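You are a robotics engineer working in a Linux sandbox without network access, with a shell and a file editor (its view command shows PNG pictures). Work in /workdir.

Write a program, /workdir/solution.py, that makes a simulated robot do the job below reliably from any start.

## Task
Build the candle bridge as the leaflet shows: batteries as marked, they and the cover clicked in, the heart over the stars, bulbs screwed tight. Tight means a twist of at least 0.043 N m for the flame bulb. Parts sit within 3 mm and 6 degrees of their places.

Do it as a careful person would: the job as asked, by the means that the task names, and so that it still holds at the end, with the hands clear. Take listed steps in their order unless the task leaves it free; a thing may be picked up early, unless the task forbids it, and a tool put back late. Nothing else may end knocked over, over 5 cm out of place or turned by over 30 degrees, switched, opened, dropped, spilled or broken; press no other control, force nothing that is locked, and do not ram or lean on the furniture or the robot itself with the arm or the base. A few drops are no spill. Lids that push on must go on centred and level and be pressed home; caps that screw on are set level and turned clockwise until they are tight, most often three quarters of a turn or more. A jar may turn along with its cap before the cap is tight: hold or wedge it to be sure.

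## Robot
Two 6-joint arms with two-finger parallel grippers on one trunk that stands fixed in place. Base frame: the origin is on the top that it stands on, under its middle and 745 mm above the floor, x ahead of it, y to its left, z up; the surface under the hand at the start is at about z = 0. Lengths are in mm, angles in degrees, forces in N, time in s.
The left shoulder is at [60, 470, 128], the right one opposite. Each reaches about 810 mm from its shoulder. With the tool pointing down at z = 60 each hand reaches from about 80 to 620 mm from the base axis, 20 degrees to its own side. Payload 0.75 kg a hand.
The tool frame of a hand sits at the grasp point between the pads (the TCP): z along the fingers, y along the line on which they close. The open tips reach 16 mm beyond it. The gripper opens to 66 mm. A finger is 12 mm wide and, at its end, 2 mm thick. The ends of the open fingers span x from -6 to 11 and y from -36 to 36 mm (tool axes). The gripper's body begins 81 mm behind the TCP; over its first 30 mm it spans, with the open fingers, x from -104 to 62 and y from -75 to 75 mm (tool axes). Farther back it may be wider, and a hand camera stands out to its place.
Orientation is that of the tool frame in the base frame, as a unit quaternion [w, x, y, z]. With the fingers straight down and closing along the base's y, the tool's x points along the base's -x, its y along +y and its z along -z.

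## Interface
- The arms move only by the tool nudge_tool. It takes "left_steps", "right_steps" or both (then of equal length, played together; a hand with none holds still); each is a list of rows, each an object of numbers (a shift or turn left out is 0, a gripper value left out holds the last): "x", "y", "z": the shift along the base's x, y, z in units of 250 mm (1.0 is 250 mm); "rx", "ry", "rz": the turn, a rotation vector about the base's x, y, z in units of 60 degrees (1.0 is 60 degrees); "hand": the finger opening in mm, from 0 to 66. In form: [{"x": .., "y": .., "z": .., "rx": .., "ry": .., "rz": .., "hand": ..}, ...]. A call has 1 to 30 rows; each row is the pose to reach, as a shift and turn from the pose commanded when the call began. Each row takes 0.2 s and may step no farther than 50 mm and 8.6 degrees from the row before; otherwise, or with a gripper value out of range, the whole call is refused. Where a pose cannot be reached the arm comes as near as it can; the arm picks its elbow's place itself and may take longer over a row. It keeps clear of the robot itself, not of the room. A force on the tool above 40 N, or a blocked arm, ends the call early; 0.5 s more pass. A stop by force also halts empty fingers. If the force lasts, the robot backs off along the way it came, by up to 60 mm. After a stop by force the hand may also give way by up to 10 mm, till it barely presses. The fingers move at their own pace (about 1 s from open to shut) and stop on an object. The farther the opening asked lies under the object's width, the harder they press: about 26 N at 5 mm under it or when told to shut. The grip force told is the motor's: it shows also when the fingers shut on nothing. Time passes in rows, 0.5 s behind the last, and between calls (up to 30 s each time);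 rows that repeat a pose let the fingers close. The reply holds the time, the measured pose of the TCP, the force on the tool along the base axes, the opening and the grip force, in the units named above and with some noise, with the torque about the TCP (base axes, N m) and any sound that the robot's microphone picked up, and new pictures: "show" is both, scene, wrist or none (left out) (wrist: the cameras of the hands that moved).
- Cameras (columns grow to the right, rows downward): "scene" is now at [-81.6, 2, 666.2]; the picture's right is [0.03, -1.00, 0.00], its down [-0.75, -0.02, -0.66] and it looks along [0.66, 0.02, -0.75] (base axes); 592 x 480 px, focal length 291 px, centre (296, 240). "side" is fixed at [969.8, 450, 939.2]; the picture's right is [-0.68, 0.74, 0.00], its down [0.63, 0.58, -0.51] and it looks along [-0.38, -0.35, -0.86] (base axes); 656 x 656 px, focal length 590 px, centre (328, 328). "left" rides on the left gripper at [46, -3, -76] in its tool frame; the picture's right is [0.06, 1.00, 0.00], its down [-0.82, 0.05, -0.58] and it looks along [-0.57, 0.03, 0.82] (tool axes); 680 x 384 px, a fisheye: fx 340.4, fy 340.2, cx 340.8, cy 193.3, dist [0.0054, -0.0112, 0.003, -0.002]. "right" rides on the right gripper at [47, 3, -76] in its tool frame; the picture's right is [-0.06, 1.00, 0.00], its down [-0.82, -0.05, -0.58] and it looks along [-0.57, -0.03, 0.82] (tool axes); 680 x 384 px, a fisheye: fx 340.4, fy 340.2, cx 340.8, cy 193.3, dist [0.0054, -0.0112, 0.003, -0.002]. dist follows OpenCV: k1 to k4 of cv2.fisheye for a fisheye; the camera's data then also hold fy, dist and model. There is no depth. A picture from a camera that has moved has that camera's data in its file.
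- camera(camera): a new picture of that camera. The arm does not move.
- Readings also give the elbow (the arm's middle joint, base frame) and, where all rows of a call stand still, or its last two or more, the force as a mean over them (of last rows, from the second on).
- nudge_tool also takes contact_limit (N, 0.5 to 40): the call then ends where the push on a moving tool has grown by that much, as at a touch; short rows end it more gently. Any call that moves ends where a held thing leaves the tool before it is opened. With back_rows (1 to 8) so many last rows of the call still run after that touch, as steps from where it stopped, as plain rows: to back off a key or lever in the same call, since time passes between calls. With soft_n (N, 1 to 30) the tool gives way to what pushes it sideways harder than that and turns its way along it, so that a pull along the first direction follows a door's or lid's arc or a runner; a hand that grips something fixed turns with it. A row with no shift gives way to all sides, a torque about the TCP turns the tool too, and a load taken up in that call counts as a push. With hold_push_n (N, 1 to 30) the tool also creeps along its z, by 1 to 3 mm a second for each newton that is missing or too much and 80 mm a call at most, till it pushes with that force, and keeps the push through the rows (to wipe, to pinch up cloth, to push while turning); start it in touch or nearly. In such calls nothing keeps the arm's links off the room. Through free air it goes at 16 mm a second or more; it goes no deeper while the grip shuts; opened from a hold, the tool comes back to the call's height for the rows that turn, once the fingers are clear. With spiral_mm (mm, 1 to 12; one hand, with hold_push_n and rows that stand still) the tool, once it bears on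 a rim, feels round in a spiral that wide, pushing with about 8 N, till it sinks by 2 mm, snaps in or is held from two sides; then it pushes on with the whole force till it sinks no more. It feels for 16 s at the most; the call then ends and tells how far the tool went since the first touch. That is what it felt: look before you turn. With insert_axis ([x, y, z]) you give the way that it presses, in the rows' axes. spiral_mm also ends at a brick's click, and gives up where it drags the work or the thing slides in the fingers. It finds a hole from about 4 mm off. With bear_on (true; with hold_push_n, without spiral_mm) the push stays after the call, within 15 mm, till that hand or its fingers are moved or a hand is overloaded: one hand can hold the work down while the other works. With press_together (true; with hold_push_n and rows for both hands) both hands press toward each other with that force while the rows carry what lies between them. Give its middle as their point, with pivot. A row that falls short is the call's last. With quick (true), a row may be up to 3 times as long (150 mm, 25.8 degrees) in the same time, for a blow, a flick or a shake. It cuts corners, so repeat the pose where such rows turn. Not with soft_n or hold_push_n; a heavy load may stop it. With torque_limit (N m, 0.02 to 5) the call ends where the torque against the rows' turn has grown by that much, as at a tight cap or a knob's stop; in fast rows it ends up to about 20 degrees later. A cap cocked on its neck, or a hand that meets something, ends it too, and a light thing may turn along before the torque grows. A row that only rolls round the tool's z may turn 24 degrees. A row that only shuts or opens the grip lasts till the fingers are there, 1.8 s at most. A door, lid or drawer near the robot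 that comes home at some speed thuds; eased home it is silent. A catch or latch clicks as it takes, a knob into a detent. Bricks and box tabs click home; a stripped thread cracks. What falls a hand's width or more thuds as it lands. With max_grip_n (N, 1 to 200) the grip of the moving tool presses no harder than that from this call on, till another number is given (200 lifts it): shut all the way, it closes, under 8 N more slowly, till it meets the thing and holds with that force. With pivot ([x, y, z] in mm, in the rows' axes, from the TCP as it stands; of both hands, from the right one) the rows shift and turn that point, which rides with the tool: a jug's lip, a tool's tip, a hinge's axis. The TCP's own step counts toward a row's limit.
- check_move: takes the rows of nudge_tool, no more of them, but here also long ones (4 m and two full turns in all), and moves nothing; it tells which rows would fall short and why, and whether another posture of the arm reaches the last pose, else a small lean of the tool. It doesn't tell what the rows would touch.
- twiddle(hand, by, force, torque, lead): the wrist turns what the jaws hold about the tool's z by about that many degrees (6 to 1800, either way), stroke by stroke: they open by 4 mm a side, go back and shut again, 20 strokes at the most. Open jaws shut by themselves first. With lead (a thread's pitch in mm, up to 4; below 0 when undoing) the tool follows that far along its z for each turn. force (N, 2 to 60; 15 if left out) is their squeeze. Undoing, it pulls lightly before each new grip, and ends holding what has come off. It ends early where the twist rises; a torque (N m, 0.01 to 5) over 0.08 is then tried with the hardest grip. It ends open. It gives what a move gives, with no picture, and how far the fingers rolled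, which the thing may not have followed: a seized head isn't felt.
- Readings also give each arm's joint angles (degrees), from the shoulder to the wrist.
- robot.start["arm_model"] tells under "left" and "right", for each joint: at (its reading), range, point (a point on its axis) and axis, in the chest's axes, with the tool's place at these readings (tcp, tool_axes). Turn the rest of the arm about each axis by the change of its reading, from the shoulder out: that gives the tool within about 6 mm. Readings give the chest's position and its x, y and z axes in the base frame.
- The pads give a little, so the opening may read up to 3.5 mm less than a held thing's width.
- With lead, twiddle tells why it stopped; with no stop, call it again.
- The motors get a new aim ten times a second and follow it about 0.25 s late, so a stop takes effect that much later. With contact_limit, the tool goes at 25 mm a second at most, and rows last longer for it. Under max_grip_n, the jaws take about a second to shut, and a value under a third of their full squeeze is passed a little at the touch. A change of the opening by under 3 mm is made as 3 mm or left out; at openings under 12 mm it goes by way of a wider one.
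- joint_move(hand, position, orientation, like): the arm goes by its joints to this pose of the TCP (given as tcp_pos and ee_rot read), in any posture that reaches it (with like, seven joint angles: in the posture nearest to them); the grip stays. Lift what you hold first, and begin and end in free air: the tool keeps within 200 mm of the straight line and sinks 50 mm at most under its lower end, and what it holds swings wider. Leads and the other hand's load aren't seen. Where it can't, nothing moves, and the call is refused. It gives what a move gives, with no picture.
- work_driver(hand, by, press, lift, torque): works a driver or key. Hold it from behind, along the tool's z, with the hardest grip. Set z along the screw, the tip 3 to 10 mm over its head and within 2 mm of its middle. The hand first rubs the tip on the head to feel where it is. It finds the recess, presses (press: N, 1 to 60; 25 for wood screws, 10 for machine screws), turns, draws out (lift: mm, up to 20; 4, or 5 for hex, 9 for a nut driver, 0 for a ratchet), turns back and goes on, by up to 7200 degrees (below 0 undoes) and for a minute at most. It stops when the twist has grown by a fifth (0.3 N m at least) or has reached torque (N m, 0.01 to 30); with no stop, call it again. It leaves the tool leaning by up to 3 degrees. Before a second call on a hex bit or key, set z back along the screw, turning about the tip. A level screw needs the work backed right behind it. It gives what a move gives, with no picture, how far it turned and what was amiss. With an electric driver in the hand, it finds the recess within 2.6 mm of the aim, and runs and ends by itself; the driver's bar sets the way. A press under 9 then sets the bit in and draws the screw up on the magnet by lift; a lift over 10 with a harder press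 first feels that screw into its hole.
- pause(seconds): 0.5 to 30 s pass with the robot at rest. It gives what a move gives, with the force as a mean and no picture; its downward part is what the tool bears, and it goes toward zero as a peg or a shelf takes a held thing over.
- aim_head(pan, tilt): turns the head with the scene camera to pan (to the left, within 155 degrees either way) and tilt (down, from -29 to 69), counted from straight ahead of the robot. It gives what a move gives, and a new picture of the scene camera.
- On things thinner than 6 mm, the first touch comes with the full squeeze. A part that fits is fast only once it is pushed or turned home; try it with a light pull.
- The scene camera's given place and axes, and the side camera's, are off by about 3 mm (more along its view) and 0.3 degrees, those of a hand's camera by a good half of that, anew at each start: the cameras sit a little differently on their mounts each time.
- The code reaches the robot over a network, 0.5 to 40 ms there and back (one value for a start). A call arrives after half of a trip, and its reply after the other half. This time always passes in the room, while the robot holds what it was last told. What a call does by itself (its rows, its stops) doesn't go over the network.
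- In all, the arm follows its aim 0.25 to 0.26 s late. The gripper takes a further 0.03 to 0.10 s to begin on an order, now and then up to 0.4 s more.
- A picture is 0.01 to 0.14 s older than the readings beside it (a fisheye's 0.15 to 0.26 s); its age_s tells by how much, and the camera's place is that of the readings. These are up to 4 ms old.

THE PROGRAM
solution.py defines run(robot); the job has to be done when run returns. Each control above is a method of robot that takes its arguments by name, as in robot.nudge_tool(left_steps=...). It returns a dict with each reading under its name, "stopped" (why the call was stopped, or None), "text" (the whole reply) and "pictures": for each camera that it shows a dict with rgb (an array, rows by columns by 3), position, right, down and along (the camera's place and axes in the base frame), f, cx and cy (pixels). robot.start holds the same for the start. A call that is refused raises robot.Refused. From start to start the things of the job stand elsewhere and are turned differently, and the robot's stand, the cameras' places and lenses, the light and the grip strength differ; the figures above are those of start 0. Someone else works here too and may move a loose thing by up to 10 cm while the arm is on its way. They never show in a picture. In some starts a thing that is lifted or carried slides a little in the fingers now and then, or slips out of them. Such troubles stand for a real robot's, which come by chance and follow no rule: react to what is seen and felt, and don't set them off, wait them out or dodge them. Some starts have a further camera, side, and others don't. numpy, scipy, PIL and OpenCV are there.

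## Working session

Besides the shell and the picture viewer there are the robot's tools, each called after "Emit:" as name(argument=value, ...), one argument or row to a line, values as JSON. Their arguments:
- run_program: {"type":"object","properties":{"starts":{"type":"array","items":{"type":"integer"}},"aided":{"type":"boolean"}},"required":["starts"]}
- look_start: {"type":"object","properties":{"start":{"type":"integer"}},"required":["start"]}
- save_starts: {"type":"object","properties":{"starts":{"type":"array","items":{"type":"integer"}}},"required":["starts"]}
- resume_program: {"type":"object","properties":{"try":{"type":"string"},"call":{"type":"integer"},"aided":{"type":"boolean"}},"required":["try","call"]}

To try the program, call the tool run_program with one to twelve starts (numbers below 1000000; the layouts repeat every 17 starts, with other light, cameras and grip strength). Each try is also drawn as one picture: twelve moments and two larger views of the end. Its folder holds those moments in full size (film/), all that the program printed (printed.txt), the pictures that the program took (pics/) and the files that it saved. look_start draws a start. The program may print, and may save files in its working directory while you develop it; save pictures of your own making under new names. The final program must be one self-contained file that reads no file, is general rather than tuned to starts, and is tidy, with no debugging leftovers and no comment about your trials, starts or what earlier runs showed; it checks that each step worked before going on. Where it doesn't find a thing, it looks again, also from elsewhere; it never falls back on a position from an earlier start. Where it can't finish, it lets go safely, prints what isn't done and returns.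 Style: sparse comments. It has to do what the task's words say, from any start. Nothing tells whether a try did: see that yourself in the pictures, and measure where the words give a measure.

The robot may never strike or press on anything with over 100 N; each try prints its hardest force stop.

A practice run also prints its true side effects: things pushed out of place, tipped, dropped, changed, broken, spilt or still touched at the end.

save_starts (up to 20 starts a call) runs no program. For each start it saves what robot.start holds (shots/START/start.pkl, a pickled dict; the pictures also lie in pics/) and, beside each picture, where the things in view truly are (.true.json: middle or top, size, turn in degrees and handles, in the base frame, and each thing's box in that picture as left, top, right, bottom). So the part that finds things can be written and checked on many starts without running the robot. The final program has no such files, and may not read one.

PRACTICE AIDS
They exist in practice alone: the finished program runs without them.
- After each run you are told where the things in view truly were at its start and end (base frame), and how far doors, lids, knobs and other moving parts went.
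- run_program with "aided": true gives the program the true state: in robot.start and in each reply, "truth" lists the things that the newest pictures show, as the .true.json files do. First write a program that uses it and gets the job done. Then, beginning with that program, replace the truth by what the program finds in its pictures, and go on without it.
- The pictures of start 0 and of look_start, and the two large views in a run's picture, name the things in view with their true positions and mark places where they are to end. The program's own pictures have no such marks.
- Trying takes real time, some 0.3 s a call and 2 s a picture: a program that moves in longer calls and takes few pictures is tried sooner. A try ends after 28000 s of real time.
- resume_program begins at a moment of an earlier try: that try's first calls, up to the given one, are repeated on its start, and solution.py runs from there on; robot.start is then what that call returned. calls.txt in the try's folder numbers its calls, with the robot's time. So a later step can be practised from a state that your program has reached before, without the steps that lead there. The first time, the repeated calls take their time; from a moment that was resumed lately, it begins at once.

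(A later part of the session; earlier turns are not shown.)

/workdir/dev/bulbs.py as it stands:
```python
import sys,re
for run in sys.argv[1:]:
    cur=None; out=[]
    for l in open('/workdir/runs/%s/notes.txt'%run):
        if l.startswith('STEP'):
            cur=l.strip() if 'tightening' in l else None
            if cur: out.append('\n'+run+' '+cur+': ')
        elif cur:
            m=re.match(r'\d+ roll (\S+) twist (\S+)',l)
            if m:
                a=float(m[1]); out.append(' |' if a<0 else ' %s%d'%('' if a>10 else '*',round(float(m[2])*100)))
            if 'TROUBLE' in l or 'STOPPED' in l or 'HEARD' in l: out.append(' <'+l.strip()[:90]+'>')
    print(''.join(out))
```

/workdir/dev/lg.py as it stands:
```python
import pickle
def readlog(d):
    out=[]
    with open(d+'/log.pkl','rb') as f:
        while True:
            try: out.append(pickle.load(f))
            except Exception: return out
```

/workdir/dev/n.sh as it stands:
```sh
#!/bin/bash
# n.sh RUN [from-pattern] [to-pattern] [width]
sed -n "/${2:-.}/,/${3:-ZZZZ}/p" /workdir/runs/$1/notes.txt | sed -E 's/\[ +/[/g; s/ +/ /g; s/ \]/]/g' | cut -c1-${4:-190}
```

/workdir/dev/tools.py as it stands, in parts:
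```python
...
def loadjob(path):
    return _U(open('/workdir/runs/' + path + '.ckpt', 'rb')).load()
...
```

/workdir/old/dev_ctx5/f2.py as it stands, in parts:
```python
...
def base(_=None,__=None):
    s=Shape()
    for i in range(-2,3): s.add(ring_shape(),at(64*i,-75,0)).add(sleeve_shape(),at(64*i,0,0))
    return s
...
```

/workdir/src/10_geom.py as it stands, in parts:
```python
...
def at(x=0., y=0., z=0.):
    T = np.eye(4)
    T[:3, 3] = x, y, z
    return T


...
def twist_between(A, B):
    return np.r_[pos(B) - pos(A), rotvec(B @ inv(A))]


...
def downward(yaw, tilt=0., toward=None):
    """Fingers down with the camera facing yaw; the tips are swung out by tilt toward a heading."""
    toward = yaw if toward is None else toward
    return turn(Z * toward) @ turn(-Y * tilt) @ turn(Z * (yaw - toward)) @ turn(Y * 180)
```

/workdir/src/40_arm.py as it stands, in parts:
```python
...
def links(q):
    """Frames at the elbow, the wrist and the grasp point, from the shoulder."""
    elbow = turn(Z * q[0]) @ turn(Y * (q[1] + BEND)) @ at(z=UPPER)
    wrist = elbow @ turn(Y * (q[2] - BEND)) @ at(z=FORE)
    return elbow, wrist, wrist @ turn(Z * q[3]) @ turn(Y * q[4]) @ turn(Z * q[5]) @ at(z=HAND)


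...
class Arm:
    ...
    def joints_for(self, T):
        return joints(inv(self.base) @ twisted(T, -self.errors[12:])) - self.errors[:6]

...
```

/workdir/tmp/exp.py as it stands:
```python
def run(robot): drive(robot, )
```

View /workdir/runs/030_start21/film.png

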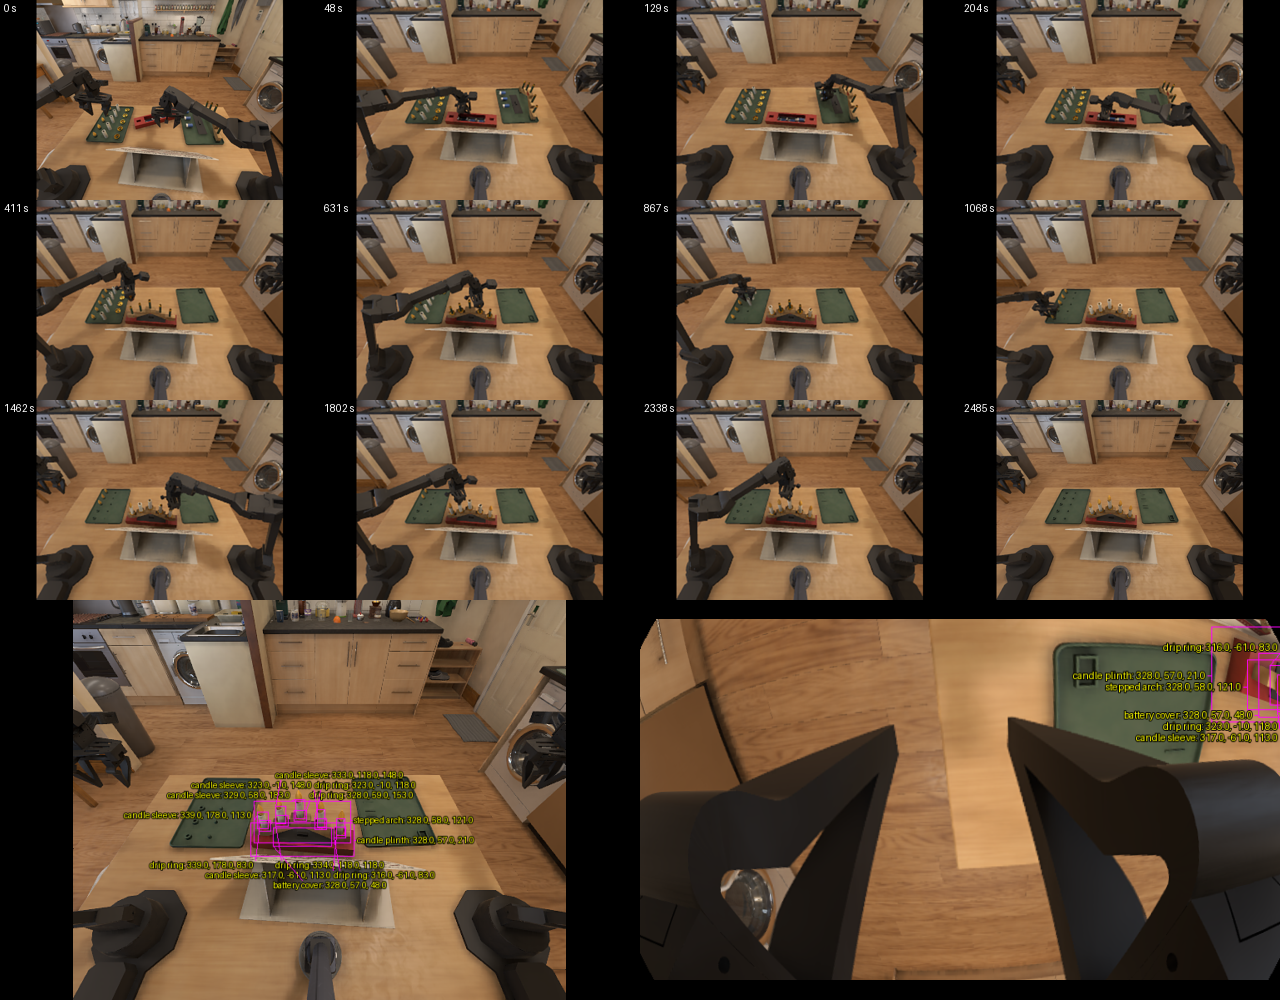

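```bash
cd /workdir && python3 dev/bulbs.py 030_start21 030_start23 030_start25 030_start26 | cut -c1-260; dev/n.sh 030_start25 "STEP last look" "TROUBLE" 150 | grep -v "OFFSET" | head -60
```

```text
030_start21 STEP tightening bulb 5:  | 1 1 3 4 7 2 | 5 1 2 2 4 1 | 3 0 4 5 4 1 | 1 3 5 0 1 10 *10 *8 *11 *13 *8 | 18 *15 *16 *12 *10 *8 2
030_start21 STEP tightening bulb 1:  | 6 6 4 2 5 4 | 4 7 4 1 6 1 | 2 4 0 4 3 4 | 3 5 7 5 8 12 *12 *9 *8 *9 *9 | 17 *13 *14 *14 *8 *9 4
030_start21 STEP tightening bulb 4:  | 3 2 1 1 3 4 | 2 3 3 0 3 4 | 7 *2 *0 *3 *-4 *5 5 2 5 6 | 4 3 3 5 5 6 6 12 *15 *10 *13 *6 *8 | 10 *7 *9 *15 *15 *12 2
030_start21 STEP tightening bulb 2:  | 3 8 *2 *3 *3 *6 *5 0 3 3 | 6 1 -2 4 -2 4 | 4 0 2 6 1 4 | 7 5 2 1 5 9 *11 *10 *10 *13 *11 | 12 *9 *9 *8 *13 *15 1
030_start21 STEP tightening bulb 3:  | 2 2 5 2 0 1 | 2 2 4 8 *5 *4 *1 *4 *5 3 | 2 -1 -1 4 -1 2 | 2 5 2 4 2 8 *9 *11 *15 *8 *11 | 12 *17 *14 *14 *15 *1 3

030_start23 STEP tightening bulb 5:  | -2 1 8 *3 *5 *5 *8 *4 0 4 | 3 3 1 4 4 -1 | 3 0 1 5 7 0 | 2 1 1 5 1 10 *9 *8 *8 *7 *9 | 13 *13 *13 *14 *14 *15 2
030_start23 STEP tightening bulb 1:  | 3 3 4 2 -1 4 | 3 1 5 2 1 4 | 5 4 10 *2 *2 *6 *4 *3 7 2 | 4 1 2 0 3 3 9 *7 *12 *8 *8 *11 | 5 9 *11 *10 *10 *7 *8 3
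030_start23 STEP tightening bulb 4:  | 4 1 3 2 -1 0 | 0 1 4 0 2 5 | 3 4 4 5 4 2 | 3 4 0 5 5 8 *9 *12 *9 *11 *11 | 10 *13 *10 *16 *9 *11 4
030_start23 STEP tightening bulb 2:  | 2 1 0 6 1 5 | 4 1 5 1 2 3 | 4 2 3 0 2 5 | 8 *5 *2 *2 *1 *5 3 3 7 *3 *4 *8 *9 *8 14 *16 *12 *13 *10 *8 | 14 *13 *17 *9 *12 *12 0
030_start23 STEP tightening bulb 3:  | 3 4 4 4 4 -2 | 2 4 5 -4 3 0 | 3 2 7 *6 *-1 *1 *0 *-2 3 6 | 5 5 5 3 4 7 *4 *7 *5 *3 *10 14 *17 *12 *14 *14 *15 | 8 *8 *13 *12 *12 *16 1

030_start25 STEP tightening bulb 5:  | 1 7 1 0 5 5 | 0 5 0 1 7 0 | 5 6 6 6 2 3 | 3 1 7 7 5 8 *6 *8 *6 *10 *8 12 *10 *11 *12 *15 *15 | 18 *12 *13 *14 *11 *10 1
030_start25 STEP tightening bulb 1:  | 4 5 6 2 4 5 | 7 3 6 2 5 3 | 5 2 9 *3 *8 *0 *-1 *1 2 7 | 6 4 3 6 0 14 *10 *8 *12 *9 *11 | 17 *17 *6 *18 *9 *9 5
030_start25 STEP tightening bulb 4:  | 3 1 3 2 3 2 | 1 6 4 0 -3 5 | 3 2 3 2 3 4 | 7 3 4 5 4 9 *9 *9 *9 *14 *10 | 14 *15 *13 *13 *11 *9 2
030_start25 STEP tightening bulb 2:  | 6 7 4 6 0 5 | 3 3 3 2 2 3 | 0 0 4 2 3 5 | 9 *8 *-4 *2 *2 *4 2 7 *-3 *2 *1 *4 *6 0 9 *5 *8 *9 *14 *9 | 9 *5 *6 *11 *15 *13 -1
030_start25 STEP tightening bulb 3:  | 5 1 3 2 6 1 | 4 3 6 -1 -1 5 | 4 7 -3 4 6 2 | -2 2 2 -1 1 11 *14 *16 *11 *15 *9 | 10 *17 *16 *20 *19 *10 2

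030_start26 STEP tightening bulb 5:  | 5 0 1 6 5 5 | 6 3 4 1 2 4 | 3 4 1 6 6 6 | 4 4 5 1 4 8 17 *20 *15 *13 *22 *15 | 18 *19 *16 *17 *14 *18 4
030_start26 STEP tightening bulb 1:  | 6 3 3 -1 8 4 | 6 3 2 2 5 2 | 3 7 4 6 2 4 | 4 5 6 6 7 10 *9 *9 *13 *11 *16 | 10 *17 *14 *9 *12 *8 4
030_start26 STEP tightening bulb 4:  | 3 3 -4 1 1 0 | 5 1 2 3 5 6 | 4 6 2 3 7 5 | 7 5 3 4 2 9 *8 *10 *5 *9 *13 4 19 *9 *9 *13 *11 *9 | 15 *13 *13 *13 *10 *6 4
030_start26 STEP tightening bulb 2:  | 0 3 6 2 4 2 | 5 4 5 0 1 -1 | 1 3 0 2 1 2 | 5 2 2 0 11 *10 *12 *12 *11 *11 | 17 *19 *18 *16 *17 *17 2
030_start26 STEP tightening bulb 3:  | 1 0 4 5 5 3 | 2 6 4 2 3 4 | 3 2 -2 0 4 5 | 4 4 4 8 *4 *2 *0 *3 *4 1 0 6 7 14 *14 *15 *15 *18 *12 | 18 *12 *12 *7 *9 *7 0
STEP last look
1372 travel<face<look_over miss [1.1 0.7 -1.1] l [408. 153.6 192.3] F [15.6 -8.4 2.1] tq -0.05 open 28.0 
1373 fingers 66.0 l [408. 153.5 192.4] F [3.5 -1.6 1.7] tq 0.03 open 66.0 
1374 fit 287 fit<sight<need 819/1332 sc 0.57 moved [-0.4 -0.8 0. 0. -0. 0.2] cam [0.2 0.2 -1.2 -0.1 0.1 -0.]
1374 fit 288 fit<offset<look_over 43/65 sc 0.42 moved [-0.1 -0. -0.1 -0.6 -0.4 0.]
1374 fit 289 fit<offset<look_over 20/32 sc 0.59 moved [0.1 -0.1 0.5 0. -0.1 -0.]
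1374 fit 290 fit<offset<look_over 34/49 sc 0.55 moved [-0.2 0.2 -0.1 0.5 -0.9 -0.]
1374 fit 291 fit<offset<look_over 25/40 sc 0.69 moved [-0.6 0.3 0.9 -0.1 -0.2 0.]
1374 fit 292 fit<offset<look_over 43/65 sc 0.59 moved [-0.7 0.4 0.6 -0. 0.1 0.]
1374 fit 293 fit<offset<look_over 26/56 sc 0.35 moved [0.3 0.3 0. -0.5 0.4 0.]
1374 fit 294 fit<offset<look_over 25/57 sc 0.28 moved [0.4 0.3 -21.9 -0.5 0.5 0.]
1374 fit 295 fit<offset<look_over 20/62 sc 0.54 moved [-0.2 0.2 0.5 -0.5 -0.1 0.]
1374 fit 296 fit<offset<look_over 20/63 sc 0.59 moved [-0.3 0.2 -21.4 -0.4 -0. -0.]
1374 fit 297 fit<offset<look_over 19/63 sc 0.48 moved [0.1 0. 1.5 0.3 -0. -0.]
1374 fit 298 fit<offset<look_over 23/71 sc 0.26 moved [0.3 0. -18.9 -0.1 0.2 0.]
1374 fit 299 fit<offset<look_over 20/61 sc 0.51 moved [-0.2 0.2 1.4 -0.2 -0.5 0.]
1374 fit 300 fit<offset<look_over 19/56 sc 0.46 moved [-0.3 0.2 -14.7 -0.3 -0.1 0.]
1374 fit 301 fit<offset<look_over 9/38 sc 0.38 moved [0.2 -0.2 -0. 0.1 0.1 -0.]
1374 fit 302 fit<offset<look_over 12/52 sc 0.39 moved [0.2 -0.2 -8.4 0.1 0.1 -0.]
1374 fit 303 fit<offset<look_over 0/1 sc inf moved [0.1 0.4 -3.7 -0.7 0.2 -0.]
1374 fit 304 fit<offset<look_over 0/1 sc inf moved [0. -0.2 -27.7 0.3 0.1 0.]
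1374 fit 305 fit<offset<look_over 60/64 sc 0.32 moved [0.3 -0.2 -0.2 -0.2 -0.4 0.]
1374 fit 306 fit<offset<look_over 51/64 sc 0.53 moved [-0.4 0.1 -0.9 0.8 -0. 0.]
1374 fit 307 fit<offset<look_over 48/64 sc 0.44 moved [-0.4 -0.3 -0.9 0.2 -0.4 -0.]
1374 fit 308 fit<offset<look_over 61/64 sc 0.45 moved [-0.5 -0.4 -0.5 0.9 -0.4 -0.]
1375 travel<face<review miss [-0. 0.2 0.8] l [404.8 195.9 166.1] F [9.8 -6.4 0.5] tq 0.00 open 66.0 
1376 fit 309 fit<sight<need 359/631 sc 0.54 moved [0.4 0.3 -0. -0. 0. -0.2] cam [-0.3 -0.2 0.6 0.2 -0.2 0.]
1376 fit 310 fit<offset<review 34/72 sc 0.56 moved [0.3 0.2 0.3 -1. 0.3 0.]
1376 fit 311 fit<offset<review 34/73 sc 0.55 moved [0.4 0.2 -21.6 -0.9 0.4 0.]
1377 travel<face<review miss [0.4 -0.4 1.3] l [374.9 142.6 150.] F [-9.5 9.2 -3.6] tq -0.02 open 66.0 
1378 fit 312 fit<sight<need 442/782 sc 0.53 moved [-0.4 0.2 0. -0. -0. 0.3] cam [0.5 -0.3 -1.2 0.2 0.4 -0.]
1378 fit 313 fit<offset<review 39/72 sc 0.43 moved [0.4 0.1 0.4 0.3 0.2 -0.]
1379 travel<face<review miss [0.4 1.5 -1.] l [426.8 142.7 184.2] F [14.5 -8.5 2.1] tq -0.01 open 66.0 
1380 fit 314 fit<sight<need 731/1175 sc 0.56 moved [0.2 -0.7 0. 0. 0. -0.1] cam [-0.1 0.4 -0.5 -0.3 -0.1 -0.]
1380 fit 315 fit<offset<review 18/61 sc 0.53 moved [-0.4 0.3 -0.8 -0.1 0. 0.]
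1380 fit 316 fit<offset<review 16/58 sc 0.52 moved [-0.4 0.3 -23.1 -0. 0. 0.]
1381 travel<face<review miss [-0. -0.9 1.5] l [387.8 57.2 164.] F [-10. 9. -2.6] tq -0.01 open 66.0 
1382 fit 317 fit<sight<need 488/851 sc 0.56 moved [0.3 -0.3 0. -0. -0. -0.] cam [0.2 0. -1. 0.1 0.2 -0.]
1382 fit 318 fit<offset<review 24/67 sc 0.53 moved [-0.2 0.2 0.1 -1. -0.1 0.]
1382 fit 319 fit<offset<review 15/63 sc 0.46 moved [-0.3 0.4 -13.2 0.3 0.2 -0.]
1383 travel<face<review miss [-0.8 0.7 0.8] l [338.2 235.4 206.] F [8.3 -3.5 2.4] tq -0.00 open 66.0 
1384 fit 320 fit<sight<need 671/1031 sc 0.51 moved [-0.6 0.6 -0. -0. 0. -0.] cam [0. -0.1 0.9 -0.1 -0.1 0.]
1384 fit 321 fit<offset<review 5/20 sc 0.36 moved [-0.2 0. 0.1 -0. -0.5 0.]
1384 fit 322 fit<offset<review 6/15 sc 0.37 moved [-0.4 0. -1.4 -0.1 -0.7 0.]
1384 TROUBLE look_over<drive<<module> a sleeve has left its post
```

```bash
cd /workdir && cat dev/mont.py | head -20; python3 dev/mont.py tmp/a.png 2 1 runs/030_start25/fit287.jpg:300,0,1100,500 runs/030_start25/fit295.jpg:300,0,1100,500 runs/030_start25/fit315.jpg:300,0,1100,500 runs/030_start25/fit318.jpg:300,0,1100,500
```

```text
import sys,cv2,numpy as np
# usage: mont.py out cols scale files...
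out,cols,sc=sys.argv[1],int(sys.argv[2]),float(sys.argv[3])
ims=[]
for f in sys.argv[4:]:
    crop=None
    if ':' in f: f,c=f.split(':'); crop=[int(v) for v in c.split(',')]
    im=cv2.imread(f)
    if crop: im=im[crop[1]:crop[3],crop[0]:crop[2]]
    im=cv2.resize(im,None,fx=sc,fy=sc,interpolation=cv2.INTER_CUBIC if sc>1 else cv2.INTER_AREA)
    cv2.putText(im,f.split('/')[-1][:-4],(3,12),0,0.45,(0,255,0),1)
    ims.append(im)
H=max(i.shape[0] for i in ims);W=max(i.shape[1] for i in ims)
ims=[cv2.copyMakeBorder(i,0,H-i.shape[0],0,W-i.shape[1],0) for i in ims]
while len(ims)%cols: ims.append(ims[0]*0)
cv2.imwrite(out,np.vstack([np.hstack(ims[i:i+cols]) for i in range(0,len(ims),cols)]))
```

View /workdir/tmp/a.png

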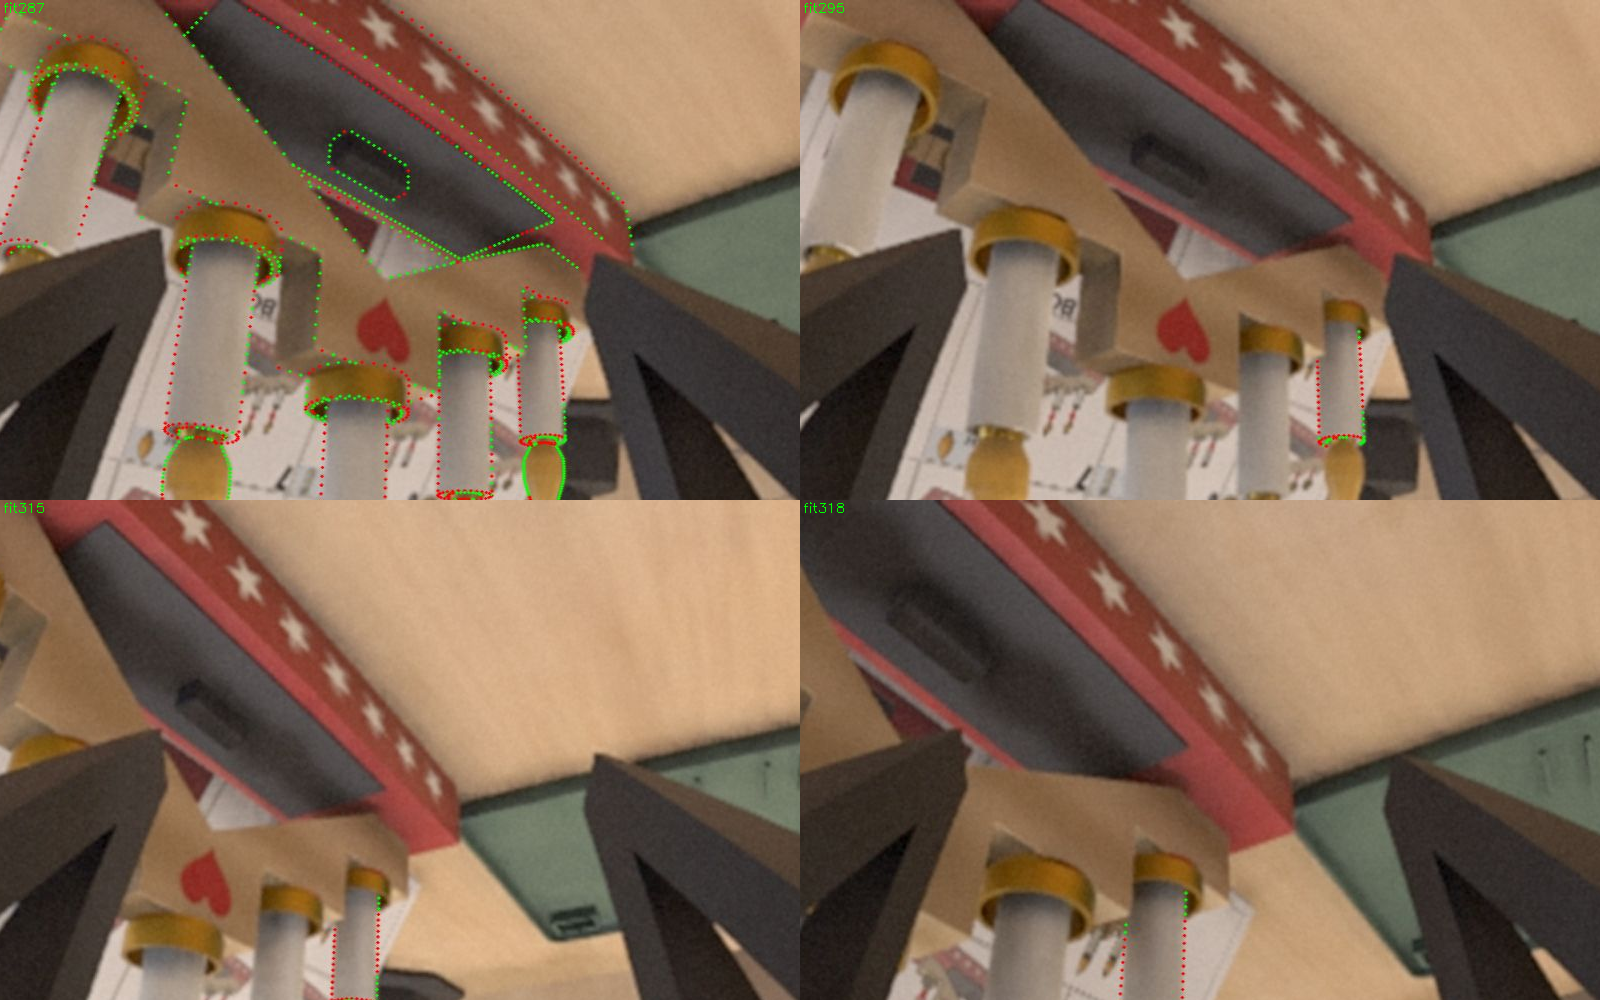

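```bash
cd /workdir && cat > dev/stats.py <<'E'
"""stats.py RUNPREFIX: fit shares by caller and step kind, offsets, contrasts"""
import sys,re,glob,collections,numpy as np
np.set_printoptions(precision=2,suppress=True,linewidth=200)
sh=collections.defaultdict(list); off=collections.defaultdict(list); con=collections.defaultdict(list); pecks=collections.Counter()
for f in sorted(sum((glob.glob(f'/workdir/runs/{p}*/notes.txt') for p in sys.argv[1:]),[])):
    step=None; run=f.split('/')[-2]
    for l in open(f):
        if l.startswith('STEP'): full=l[5:].strip(); step=re.sub(r' \d','',full); continue
        m=re.match(r'\d+ +fit (\d+) (\S+) (\d+)/(\d+)',l)
        if m: sh[step,m[2]].append((int(m[3])/max(int(m[4]),1),int(m[3]),run[4:].replace('start','')+':'+m[1]))
        m=re.match(r'\d+ OFFSET (\S+) (.*)',l)
        if m: off[step,m[1]].append(None if 'None' in m[2] else np.array(m[2].strip('[]').split(),float))
        m=re.match(r'\d+ CONTRAST (\S+) (\S+)',l)
        if m: con[m[1]].append(float(m[2]))
for k,v in sh.items():
    v.sort(); s=np.array([x[0] for x in v])
    print(f'{k[0]:16s}{k[1]:34s} n={len(v):3d} med {np.median(s):.2f} p10 {np.percentile(s,10):.2f} minN {min(x[1] for x in v):3d} low',' '.join('%.2f(%s)'%(x[0],x[2]) for x in v[:3]))
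for k,v in off.items():
    a=np.array([x for x in v if x is not None]); print('OFF',k,'none',len(v)-len(a),'of',len(v),*(('min',a.min(0)[:3],'max',a.max(0)[:3],'z med',np.median(a[:,2])) if len(a) else ()))
for k,v in con.items(): print('CON',k,np.sort(v)[:4],np.sort(v)[-4:])
E
python3 dev/stats.py 030
```

```text
survey          find_fingertips<survey<drive       n= 24 med 0.96 p10 0.92 minN  86 low 0.88(29:1) 0.90(28:1) 0.92(21:1)
survey          spot<survey<drive                  n= 48 med 0.88 p10 0.77 minN  83 low 0.75(28:5) 0.75(21:5) 0.76(25:5)
making room     spot<make_room<drive               n=  8 med 0.93 p10 0.74 minN  86 low 0.72(25:9) 0.75(25:7) 0.82(26:9)
making room     fit<sight<make_room                n=  4 med 0.99 p10 0.98 minN  47 low 0.98(17:8) 0.98(26:8) 1.00(28:8)
plinth          fit<sight<locate                   n= 28 med 1.00 p10 0.99 minN  44 low 0.20(22:9) 0.97(19:7) 0.98(19:11)
plinth          fit<sight<need                     n= 17 med 0.97 p10 0.91 minN  27 low 0.16(22:8) 0.91(19:8) 0.91(23:8)
plinth          inspect<carry_plinth<drive         n= 24 med 0.88 p10 0.85 minN  77 low 0.83(23:10) 0.84(21:9) 0.85(19:9)
markings        fit<sight<need                     n= 12 med 0.86 p10 0.84 minN 290 low 0.84(28:17) 0.84(29:12) 0.85(18:12)
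battery         fit<sight<locate                   n= 37 med 1.00 p10 0.98 minN  42 low 0.62(17:16) 0.96(17:29) 0.98(18:29)
battery         recognise<search<locate            n= 10 med 0.73 p10 0.46 minN  10 low 0.24(17:26) 0.48(17:19) 0.53(17:24)
battery         fit<sight<need                     n=146 med 0.97 p10 0.89 minN  38 low 0.56(17:28) 0.76(17:27) 0.77(21:35)
battery         inspect<fit_cell<drive             n= 72 med 0.93 p10 0.80 minN  31 low 0.72(26:36) 0.74(23:25) 0.78(17:31)
battery         fit<offset<fit_cell                n= 36 med 0.81 p10 0.73 minN  43 low 0.65(23:28) 0.69(17:36) 0.72(23:36)
cover           fit<sight<locate                   n= 12 med 0.85 p10 0.76 minN  91 low 0.68(17:53) 0.75(21:37) 0.79(26:42)
cover           fit<sight<need                     n= 36 med 0.91 p10 0.84 minN 117 low 0.81(17:54) 0.82(22:42) 0.83(31:38)
cover           fit<watch<align                    n= 71 med 0.86 p10 0.74 minN  71 low 0.47(29:43) 0.67(22:45) 0.67(19:43)
cover           fit<offset<fit_cover               n= 12 med 0.93 p10 0.91 minN 176 low 0.90(19:47) 0.91(26:52) 0.91(21:47)
arch            fit<sight<locate                   n= 12 med 0.94 p10 0.91 minN 250 low 0.90(24:48) 0.91(28:53) 0.92(17:64)
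arch            fit<sight<need                     n= 48 med 0.88 p10 0.80 minN 108 low 0.78(23:56) 0.79(28:63) 0.79(26:63)
arch            fit<watch<align                    n= 46 med 0.85 p10 0.80 minN 140 low 0.75(17:68) 0.78(29:56) 0.79(17:71)
arch            fit<watch<fit_arch                 n= 24 med 0.89 p10 0.86 minN 137 low 0.84(19:56) 0.85(19:57) 0.86(22:61)
arch            fit<offset<review                  n= 12 med 0.92 p10 0.91 minN 406 low 0.90(28:64) 0.91(29:60) 0.91(23:57)
ring            fit<sight<locate                   n= 60 med 0.87 p10 0.83 minN  81 low 0.80(31:72) 0.81(24:70) 0.82(19:70)
ring            fit<sight<need                     n=180 med 0.82 p10 0.73 minN  58 low 0.56(23:104) 0.59(22:110) 0.63(28:111)
ring            inspect<dress<drive                n=183 med 0.73 p10 0.65 minN  53 low 0.58(26:68) 0.61(26:69) 0.61(26:109)
ring            fit<sight<dress                    n= 60 med 0.82 p10 0.69 minN  56 low 0.59(23:102) 0.63(19:104) 0.64(29:105)
ring            fit<find_post<dress                n= 60 med 0.83 p10 0.55 minN  21 low 0.42(19:67) 0.42(29:88) 0.49(31:69)
ring            fit<offset<review                  n= 60 med 0.67 p10 0.60 minN  24 low 0.56(25:102) 0.58(26:95) 0.58(25:112)
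sleeve          fit<sight<locate                   n= 60 med 0.98 p10 0.94 minN  96 low 0.92(22:162) 0.93(19:120) 0.93(18:110)
sleeve          fit<sight<need                     n=214 med 0.74 p10 0.65 minN  54 low 0.60(19:169) 0.61(19:158) 0.61(25:169)
sleeve          inspect<dress<drive                n=203 med 0.67 p10 0.61 minN  48 low 0.53(22:131) 0.56(19:126) 0.57(19:127)
sleeve          fit<sight<dress                    n= 60 med 0.79 p10 0.73 minN  54 low 0.68(28:152) 0.69(18:156) 0.71(17:175)
sleeve          fit<find_post<dress                n= 60 med 0.91 p10 0.82 minN  45 low 0.72(31:141) 0.78(22:121) 0.78(26:147)
sleeve          fit<offset<review                  n=129 med 0.47 p10 0.21 minN   0 low 0.00(17:184) 0.00(22:175) 0.00(25:174)
bulb            fit<sight<locate                   n=100 med 1.00 p10 1.00 minN  32 low 1.00(23:210) 1.00(19:266) 1.00(19:267)
bulb            fit<sight<need                     n=156 med 0.66 p10 0.60 minN  65 low 0.52(22:250) 0.54(28:246) 0.56(19:249)
bulb            inspect<dress<drive                n=156 med 0.96 p10 0.86 minN  38 low 0.72(26:223) 0.75(23:213) 0.78(18:217)
bulb            fit<sight<dress                    n= 52 med 0.67 p10 0.58 minN  67 low 0.51(23:236) 0.52(22:248) 0.52(19:247)
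bulb            fit<find_post<dress                n= 52 med 1.00 p10 0.80 minN  16 low 0.67(24:218) 0.75(18:219) 0.75(28:225)
bulb            fit<offset<review                  n= 52 med 0.87 p10 0.76 minN  44 low 0.67(19:230) 0.73(21:242) 0.74(22:231)
tightening bulb fit<sight<seen                     n=312 med 0.67 p10 0.60 minN 194 low 0.53(22:214) 0.53(22:212) 0.54(22:218)
tightening bulb seen<screw<drive                   n=312 med 0.83 p10 0.66 minN  36 low 0.54(26:263) 0.55(17:230) 0.55(31:257)
last look       fit<sight<need                     n= 64 med 0.61 p10 0.57 minN 359 low 0.55(25:420) 0.56(25:353) 0.57(25:312)
last look       fit<offset<look_over               n=182 med 0.47 p10 0.12 minN   0 low 0.00(21:292) 0.00(21:293) 0.00(23:289)
last look       fit<offset<review                  n= 94 med 0.38 p10 0.25 minN   4 low 0.10(21:324) 0.20(25:388) 0.21(23:308)
plinth          spot<search<locate                 n=  1 med 0.83 p10 0.83 minN 343 low 0.83(22:10)
OFF ('battery', 'battery') none 0 of 36 min [-0.2 -0.4 -0.9] max [0.3 0.6 1.3] z med 0.0
OFF ('cover', 'cover') none 0 of 12 min [-0.1  0.8 -0.5] max [ 0.1  1.1 -0.2] z med -0.3
OFF ('arch', 'arch') none 0 of 12 min [-0.7 -0.2  0.1] max [-0.2 -0.1  0.4] z med 0.2
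OFF ('ring', 'ring') none 0 of 60 min [-1.1 -0.9 -0.6] max [0.4 0.7 0.9] z med 0.2
OFF ('sleeve', 'sleeve') none 34 of 94 min [-0.5 -0.4 -0.1] max [0.6 0.8 0.9] z med 0.3
OFF ('bulb', 'bulb') none 0 of 52 min [-1.5 -0.7 -0.7] max [1.2 0.5 2.3] z med 0.7
OFF ('last look', 'ring') none 0 of 45 min [-1.2 -0.1 -0.3] max [0.1 0.7 1.1] z med 0.2
OFF ('last look', 'sleeve') none 76 of 97 min [-0.3 -0.4 -0.4] max [0.6 0.5 3.2] z med 0.3
OFF ('last look', 'bulb') none 9 of 48 min [-0.7 -0.6 -2. ] max [0.3 0.4 0.1] z med -0.7
CON read_plinth<drive [0.31 0.32 0.34 0.35] [0.61 0.62 0.64 0.71]
CON fit_cell<drive [0.37 0.4  0.43 0.43] [0.72 0.73 0.76 0.87]
CON face_heart<fit_arch [0.94 0.95 0.95 0.95] [0.97 0.97 0.97 0.98]
```

```bash
cd /workdir && dev/n.sh 030_start17 "STEP battery 1" "STEP battery 2" 170 | head -42; R=runs/030_start; python3 dev/mont.py tmp/a.png 3 .48 ${R}17/fit016.jpg ${R}17/fit027.jpg ${R}17/fit028.jpg ${R}17/fit053.jpg ${R}29/fit043.jpg ${R}22/fit008.jpg
```

```text
STEP battery 1
53 choose overlook<locate [90.3 0. 0.]
54 travel<overlook<locate miss [-0.5 0.1 1.6] r [445.5 -180.1 118.6] F [1.2 0.2 3.9] tq -0.05 open 50.2 
55 fingers 66.0 r [445.4 -179.9 117.8] F [1.7 0.9 3.9] tq 0.02 open 66.0 
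56 fit 16 fit<sight<locate 42/68 sc 0.38 moved [-1. -2.6 -0. -0. -0. 0.2] cam [-0.3 1.3 1.2 0. -0.1 0.1]
56 choose overlook<search [36.7 0. 0.]
57 travel<overlook<search miss [0. -0.2 1.] r [448.1 -181.4 208.] F [1. 0.9 -5.2] tq 0.07 open 66.0 
58 fit 17 recognise<search<locate 65/81 sc 0.38 moved [-1.4 3.6 -0.1 -0. 0. -0.4] cam [-0.8 0.2 2.1 -0.1 -0.2 0.1]
58 fit 18 recognise<search<locate 42/58 sc 0.48 moved [-1.7 -8.4 -0.1 -0. 0. -1.3] cam [-0.8 1.4 1.2 -0. -0.2 0.1]
58 fit 19 recognise<search<locate 12/25 sc 0.52 moved [9.6 -7.6 -0. -0. 0. -1.2] cam [-0.9 0.9 0.3 0.1 0.1 0.]
58 fit 20 recognise<search<locate 16/22 sc 0.33 moved [-1.5 -6.6 -0. 0. 0. -13.3] cam [-0.2 0.7 0.1 0.1 -0. -0.]
58 fit 21 recognise<search<locate 39/41 sc 0.34 moved [7.1 3.9 -0. -0. -0. -9.1] cam [-0.6 -0.2 0.1 -0. 0.1 -0.1]
58 fit 22 recognise<search<locate 25/28 sc 0.32 moved [7.2 -7.1 0. 0. 0. -9.5] cam [-0.8 1. -0. 0. 0. 0.2]
58 fit 23 recognise<search<locate 13/22 sc 0.54 moved [19.9 -8.8 -0. -0. 0. -3.2] cam [-1.7 1.2 0.6 0.2 0.2 0.5]
58 fit 24 recognise<search<locate 21/40 sc 0.48 moved [9.9 -8.5 -0. -0. 0. -0.7] cam [-0.9 0.9 0.4 0.2 0.1 0.1]
58 fit 25 recognise<search<locate 63/78 sc 0.41 moved [9.1 24.3 -0.1 -0. 0. 38.5] cam [-0.6 -2.2 1.7 -0.1 0.1 -0.5]
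58 fit 26 recognise<search<locate 10/42 sc 0.66 moved [-1.6 11.1 0. -0. 0. 2.4] cam [0.6 -1.4 -0. -0.1 0. -0.]
58 choose overlook<locate [90.3 0. 0.]
59 travel<overlook<locate miss [-0.8 1.2 1.2] r [442.4 -182.6 118.1] F [10.4 8. 2.1] tq -0.05 open 66.0 
60 fit 27 fit<sight<need 52/68 sc 0.59 moved [0.7 0.4 -0. -0. 0. 0.] cam [-1. 0.8 2.4 -0. -0.2 0.2]
60 CONTRAST fit_cell<drive 0.57
60 choose posture<fit_cell {'spin': 0, 'tilt': 0}
61 travel<grasp<fit_cell miss [1.5 1.6 0.3] r [445.4 -181.9 63.7] F [1.3 1.1 3.6] tq 0.02 open 66.0 
62 fit 28 fit<sight<need 38/68 sc 0.59 moved [-0.5 -0.4 -0. -0. 0. -0.2] cam [-0.2 0.7 1.7 -0. -0.2 0.3]
62 TROUBLE need<grasp<fit_cell<drive the battery is not where it was
64 choose overlook<locate [88.9 0. 0.]
65 travel<overlook<locate miss [-0.9 -0. -0.4] r [443. -183.5 116.4] F [1.8 1.2 -5.4] tq 0.01 open 66.0 
66 fit 29 fit<sight<locate 65/68 sc 0.62 moved [0.2 0.8 -0. -0. 0. 0.7] cam [-0.7 0.1 2.4 -0. -0.2 -0.1]
66 CONTRAST fit_cell<drive 0.51
66 choose posture<fit_cell {'spin': 0, 'tilt': 0}
67 travel<grasp<fit_cell miss [1.6 0.9 0.4] r [445.7 -181.7 63.7] F [0.8 1. 3.6] tq -0.04 open 66.0 
68 fit 30 fit<sight<need 64/68 sc 0.59 moved [-0.8 0.1 -0.1 -0. 0. 0.1] cam [-0.7 -0.2 3.3 -0. -0.3 -0.]
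69 fingers 42 r [445.7 -181.8 66.1] F [1.4 1.6 3.6] tq -0.03 open 42.4 
70 settle True [0.6 -0.2 0.4 -0.1 -0.1 -0.1] r [443.8 -182.8 63.5] F [3.3 2.2 1.8] tq -0.05 open 42.4 
71 glide<go<grasp miss [0.1 0.2 0.4] r [443.3 -182.4 32.6] F [1.3 0.5 4.2] tq -0.04 open 42.4 
72 settle True [-0.3 -0.1 -0.6 -0.2 0. -0.] r [443. -182.6 27.5] F [-5.8 -4.2 1.8] tq -0.02 open 42.4 
73 fingers 0 r [443.5 -181.4 27.5] F [-3.9 -2.5 1.7] tq -0.01 open 24.7 
74 glide<go<fit_cell miss [-0.1 -0.5 0.7] r [443.4 -181.9 63.2] F [1.4 0.5 -6.4] tq 0.04 open 24.7 held [443.3 -185.5 52.3] 
75 travel<fit_cell<drive miss [1.8 -0.5 -1.4] r [329. -9.8 110.5] F [-8.4 -14.6 -3.9] tq 0.06 open 24.7 held [328.8 -13.4 99.6] 
76 fit 31 inspect<fit_cell<drive 35/45 sc 0.35 moved [-0. 0.6 -1.6 -0.5 0. 0.5]
76 fit 32 fit<sight<need 174/178 sc 0.30 moved [-7.4 3.7 -0.1 0. -0. -1.5] cam [-0.6 -1.4 4.7 0.3 -0.4 -0.1]
77 glide<go<fit_cell miss [1.1 -0.4 0.8] r [319.4 -6.4 70.1] F [0.7 1.1 3.4] tq -0.00 open 24.7 held [319. -9.2 57.6] 
```

View /workdir/tmp/a.png

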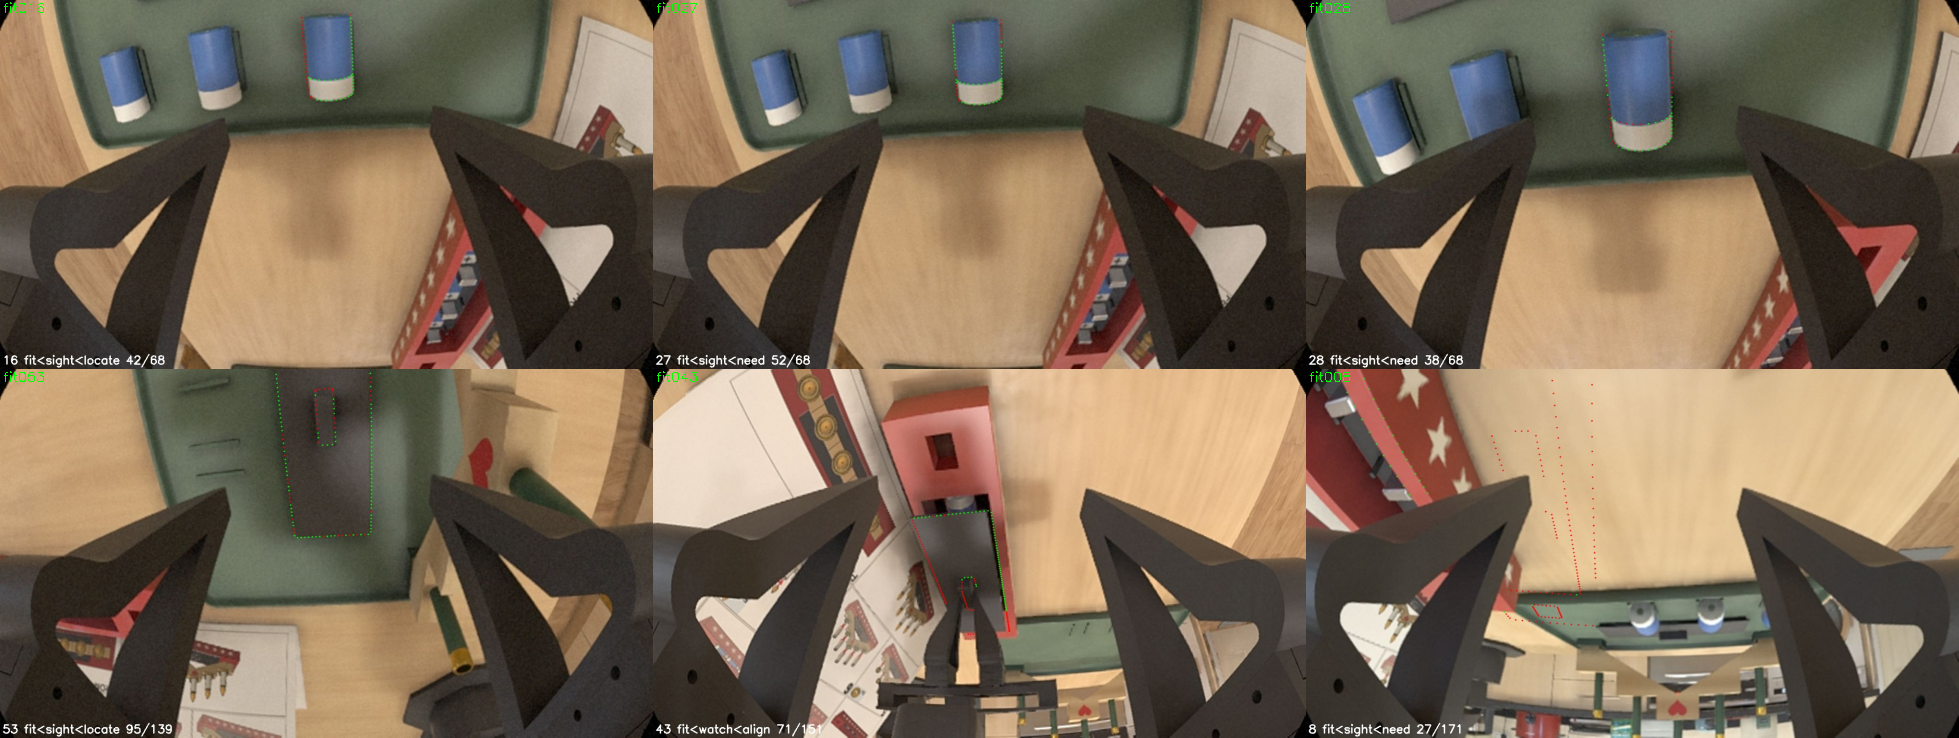

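```bash
cd /workdir && cat > tmp/errs.py <<'E'
import sys; sys.path.insert(0,'/workdir/dev')
from tools import *
E=[]
for d in sorted(glob.glob('runs/030_start*')):
    job=loadjob(d[5:]+'/bulb_2')
    for a in job.arms:
        T=at(450,300 if a.side=='left' else -180,110)@downward(0); q=a.joints_for(T)
        E.append(a.errors[:12]); print(d[-2:],a.side[0],a.errors[:9].round(1),'tcp err',twist_between(a.base@links(q)[2],T).round(0))
E=np.array(E); print(E.mean(0),E.std(0))
E
python3 tmp/errs.py; python3 dev/mont.py tmp/a.png 3 1 runs/030_start26/fit068.jpg:400,200,1000,650 runs/030_start22/fit131.jpg:400,100,1000,550 runs/030_start25/fit102.jpg:400,200,1000,650 runs/030_start22/fit250.jpg:400,100,1000,550 runs/030_start22/fit214.jpg:400,100,1000,550 runs/030_start26/fit263.jpg:400,200,1000,650
```

```text
17 l [ 0.   0.4 -0.6 -0.3 -0.8  5.3 -1.3 -0.2  3.2] tcp err [ 5. -3. -1. -1. -1. -5.]
17 r [-0.7 -0.6  1.3  3.2 -0.6 -1.4 -1.  -0.2 -1.7] tcp err [-6.  2. -1.  2.  2.  0.]
18 l [-1.1  0.1 -0.1  1.7 -1.5 -1.1 -1.9  0.3 -0.1] tcp err [ 4. -4. -2.  1. -2. -1.]
18 r [-2.5 -1.1  1.4  6.8 -0.6  2.  -0.  -0.6  0.1] tcp err [-5. -1.  1.  6.  4. -6.]
19 l [-0.6  0.6 -0.7  3.6  1.5 -1.4 -2.9  1.3  1.8] tcp err [ 1.  7. -2.  4.  0. -0.]
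19 r [ 0.3  0.9 -1.4 -0.8  1.4 -0.1  0.3  1.4 -1.1] tcp err [ 1.  1. -0. -1.  0.  1.]
21 l [-0.2  0.4 -0.3  0.9  2.4  3.1 -0.7  0.1  2.2] tcp err [-6.  4. -2.  2.  2. -4.]
21 r [ 0.3 -0.7  1.4  0.8 -0.9  3.2 -5.5  2.4  2.7] tcp err [-6.  3. -1.  1.  0. -3.]
22 l [ 0.7  0.3 -0.3 -1.6  1.1 -2.2 -1.6 -0.7  1. ] tcp err [-2.  0. -1. -1.  2.  3.]
22 r [-1.   0.2 -0.5  0.9  3.   1.5  0.1 -1.9  0.4] tcp err [-3. -9.  0. -1.  3. -3.]
23 l [ 0.4  0.5 -0.8  1.   1.3 -0.1 -1.9  0.5  1. ] tcp err [ 2.  6. -1.  1.  1.  0.]
23 r [-0.6  0.1 -0.3  1.9  0.5 -0.9 -0.5  0.1 -1. ] tcp err [-1.  1.  1.  1.  1. -0.]
24 l [-0.3  0.1 -0.1  0.4 -1.8 -1.9 -0.2 -0.   0.9] tcp err [ 6. -4. -2. -0. -2.  1.]
24 r [ 1.1 -0.5  1.2 -1.3 -3.   0.2  2.2  1.4 -1.1] tcp err [ 1.  7. -2.  0. -3.  1.]
25 l [-0.1  0.1  0.1 -1.8 -1.1  0.4  0.5  0.5 -1.2] tcp err [ 1. -7. -2. -2. -0.  0.]
25 r [-1.  -1.5  2.2  4.9 -2.4 -1.6 -0.2  1.  -1.4] tcp err [-6.  6.  1.  5.  2. -0.]
26 l [-1.9  0.2 -0.2  2.7 -2.2 -1.7  0.6  0.7 -1.1] tcp err [ 6. -8. -2.  2. -3. -1.]
26 r [ 1.1 -0.4  0.9 -2.5 -1.5  0.3 -0.6 -1.3  3.6] tcp err [ 1.  1. -1. -1. -2.  1.]
28 l [-0.2 -0.   0.  -0.  -0.4  0.2  1.8  1.6  0.7] tcp err [ 1. -2. -1. -0. -0. -0.]
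28 r [ 0.6 -0.   0.3 -0.8 -0.2 -0.6 -2.5  1.5 -1. ] tcp err [-2.  2. -1. -1. -0.  1.]
29 l [ 0.6  0.4 -0.4 -0.6  3.1 -3.5 -0.8 -0.2 -1.1] tcp err [-7.  6. -1.  1.  3.  4.]
29 r [ 0.9 -0.7  1.2 -0.1 -2.  -1.4 -1.4  0.  -2.7] tcp err [-3.  7. -0.  1. -1.  2.]
31 l [ 1.8 -0.2  0.2 -5.8 -0.8 -3.1 -0.5 -0.7 -2.2] tcp err [-1. -6. -1. -5.  1.  7.]
31 r [-1.3 -0.1  0.1  2.7  0.9 -3.5 -1.5  0.   0.3] tcp err [-2. -4. -0.  1.  2.  2.]
[-0.15 -0.06  0.19  0.66 -0.19 -0.35 -0.82  0.3   0.09  0.01 -0.11  0.05] [0.99 0.55 0.85 2.55 1.68 2.12 1.54 0.98 1.67 0.08 0.09 0.09]
```

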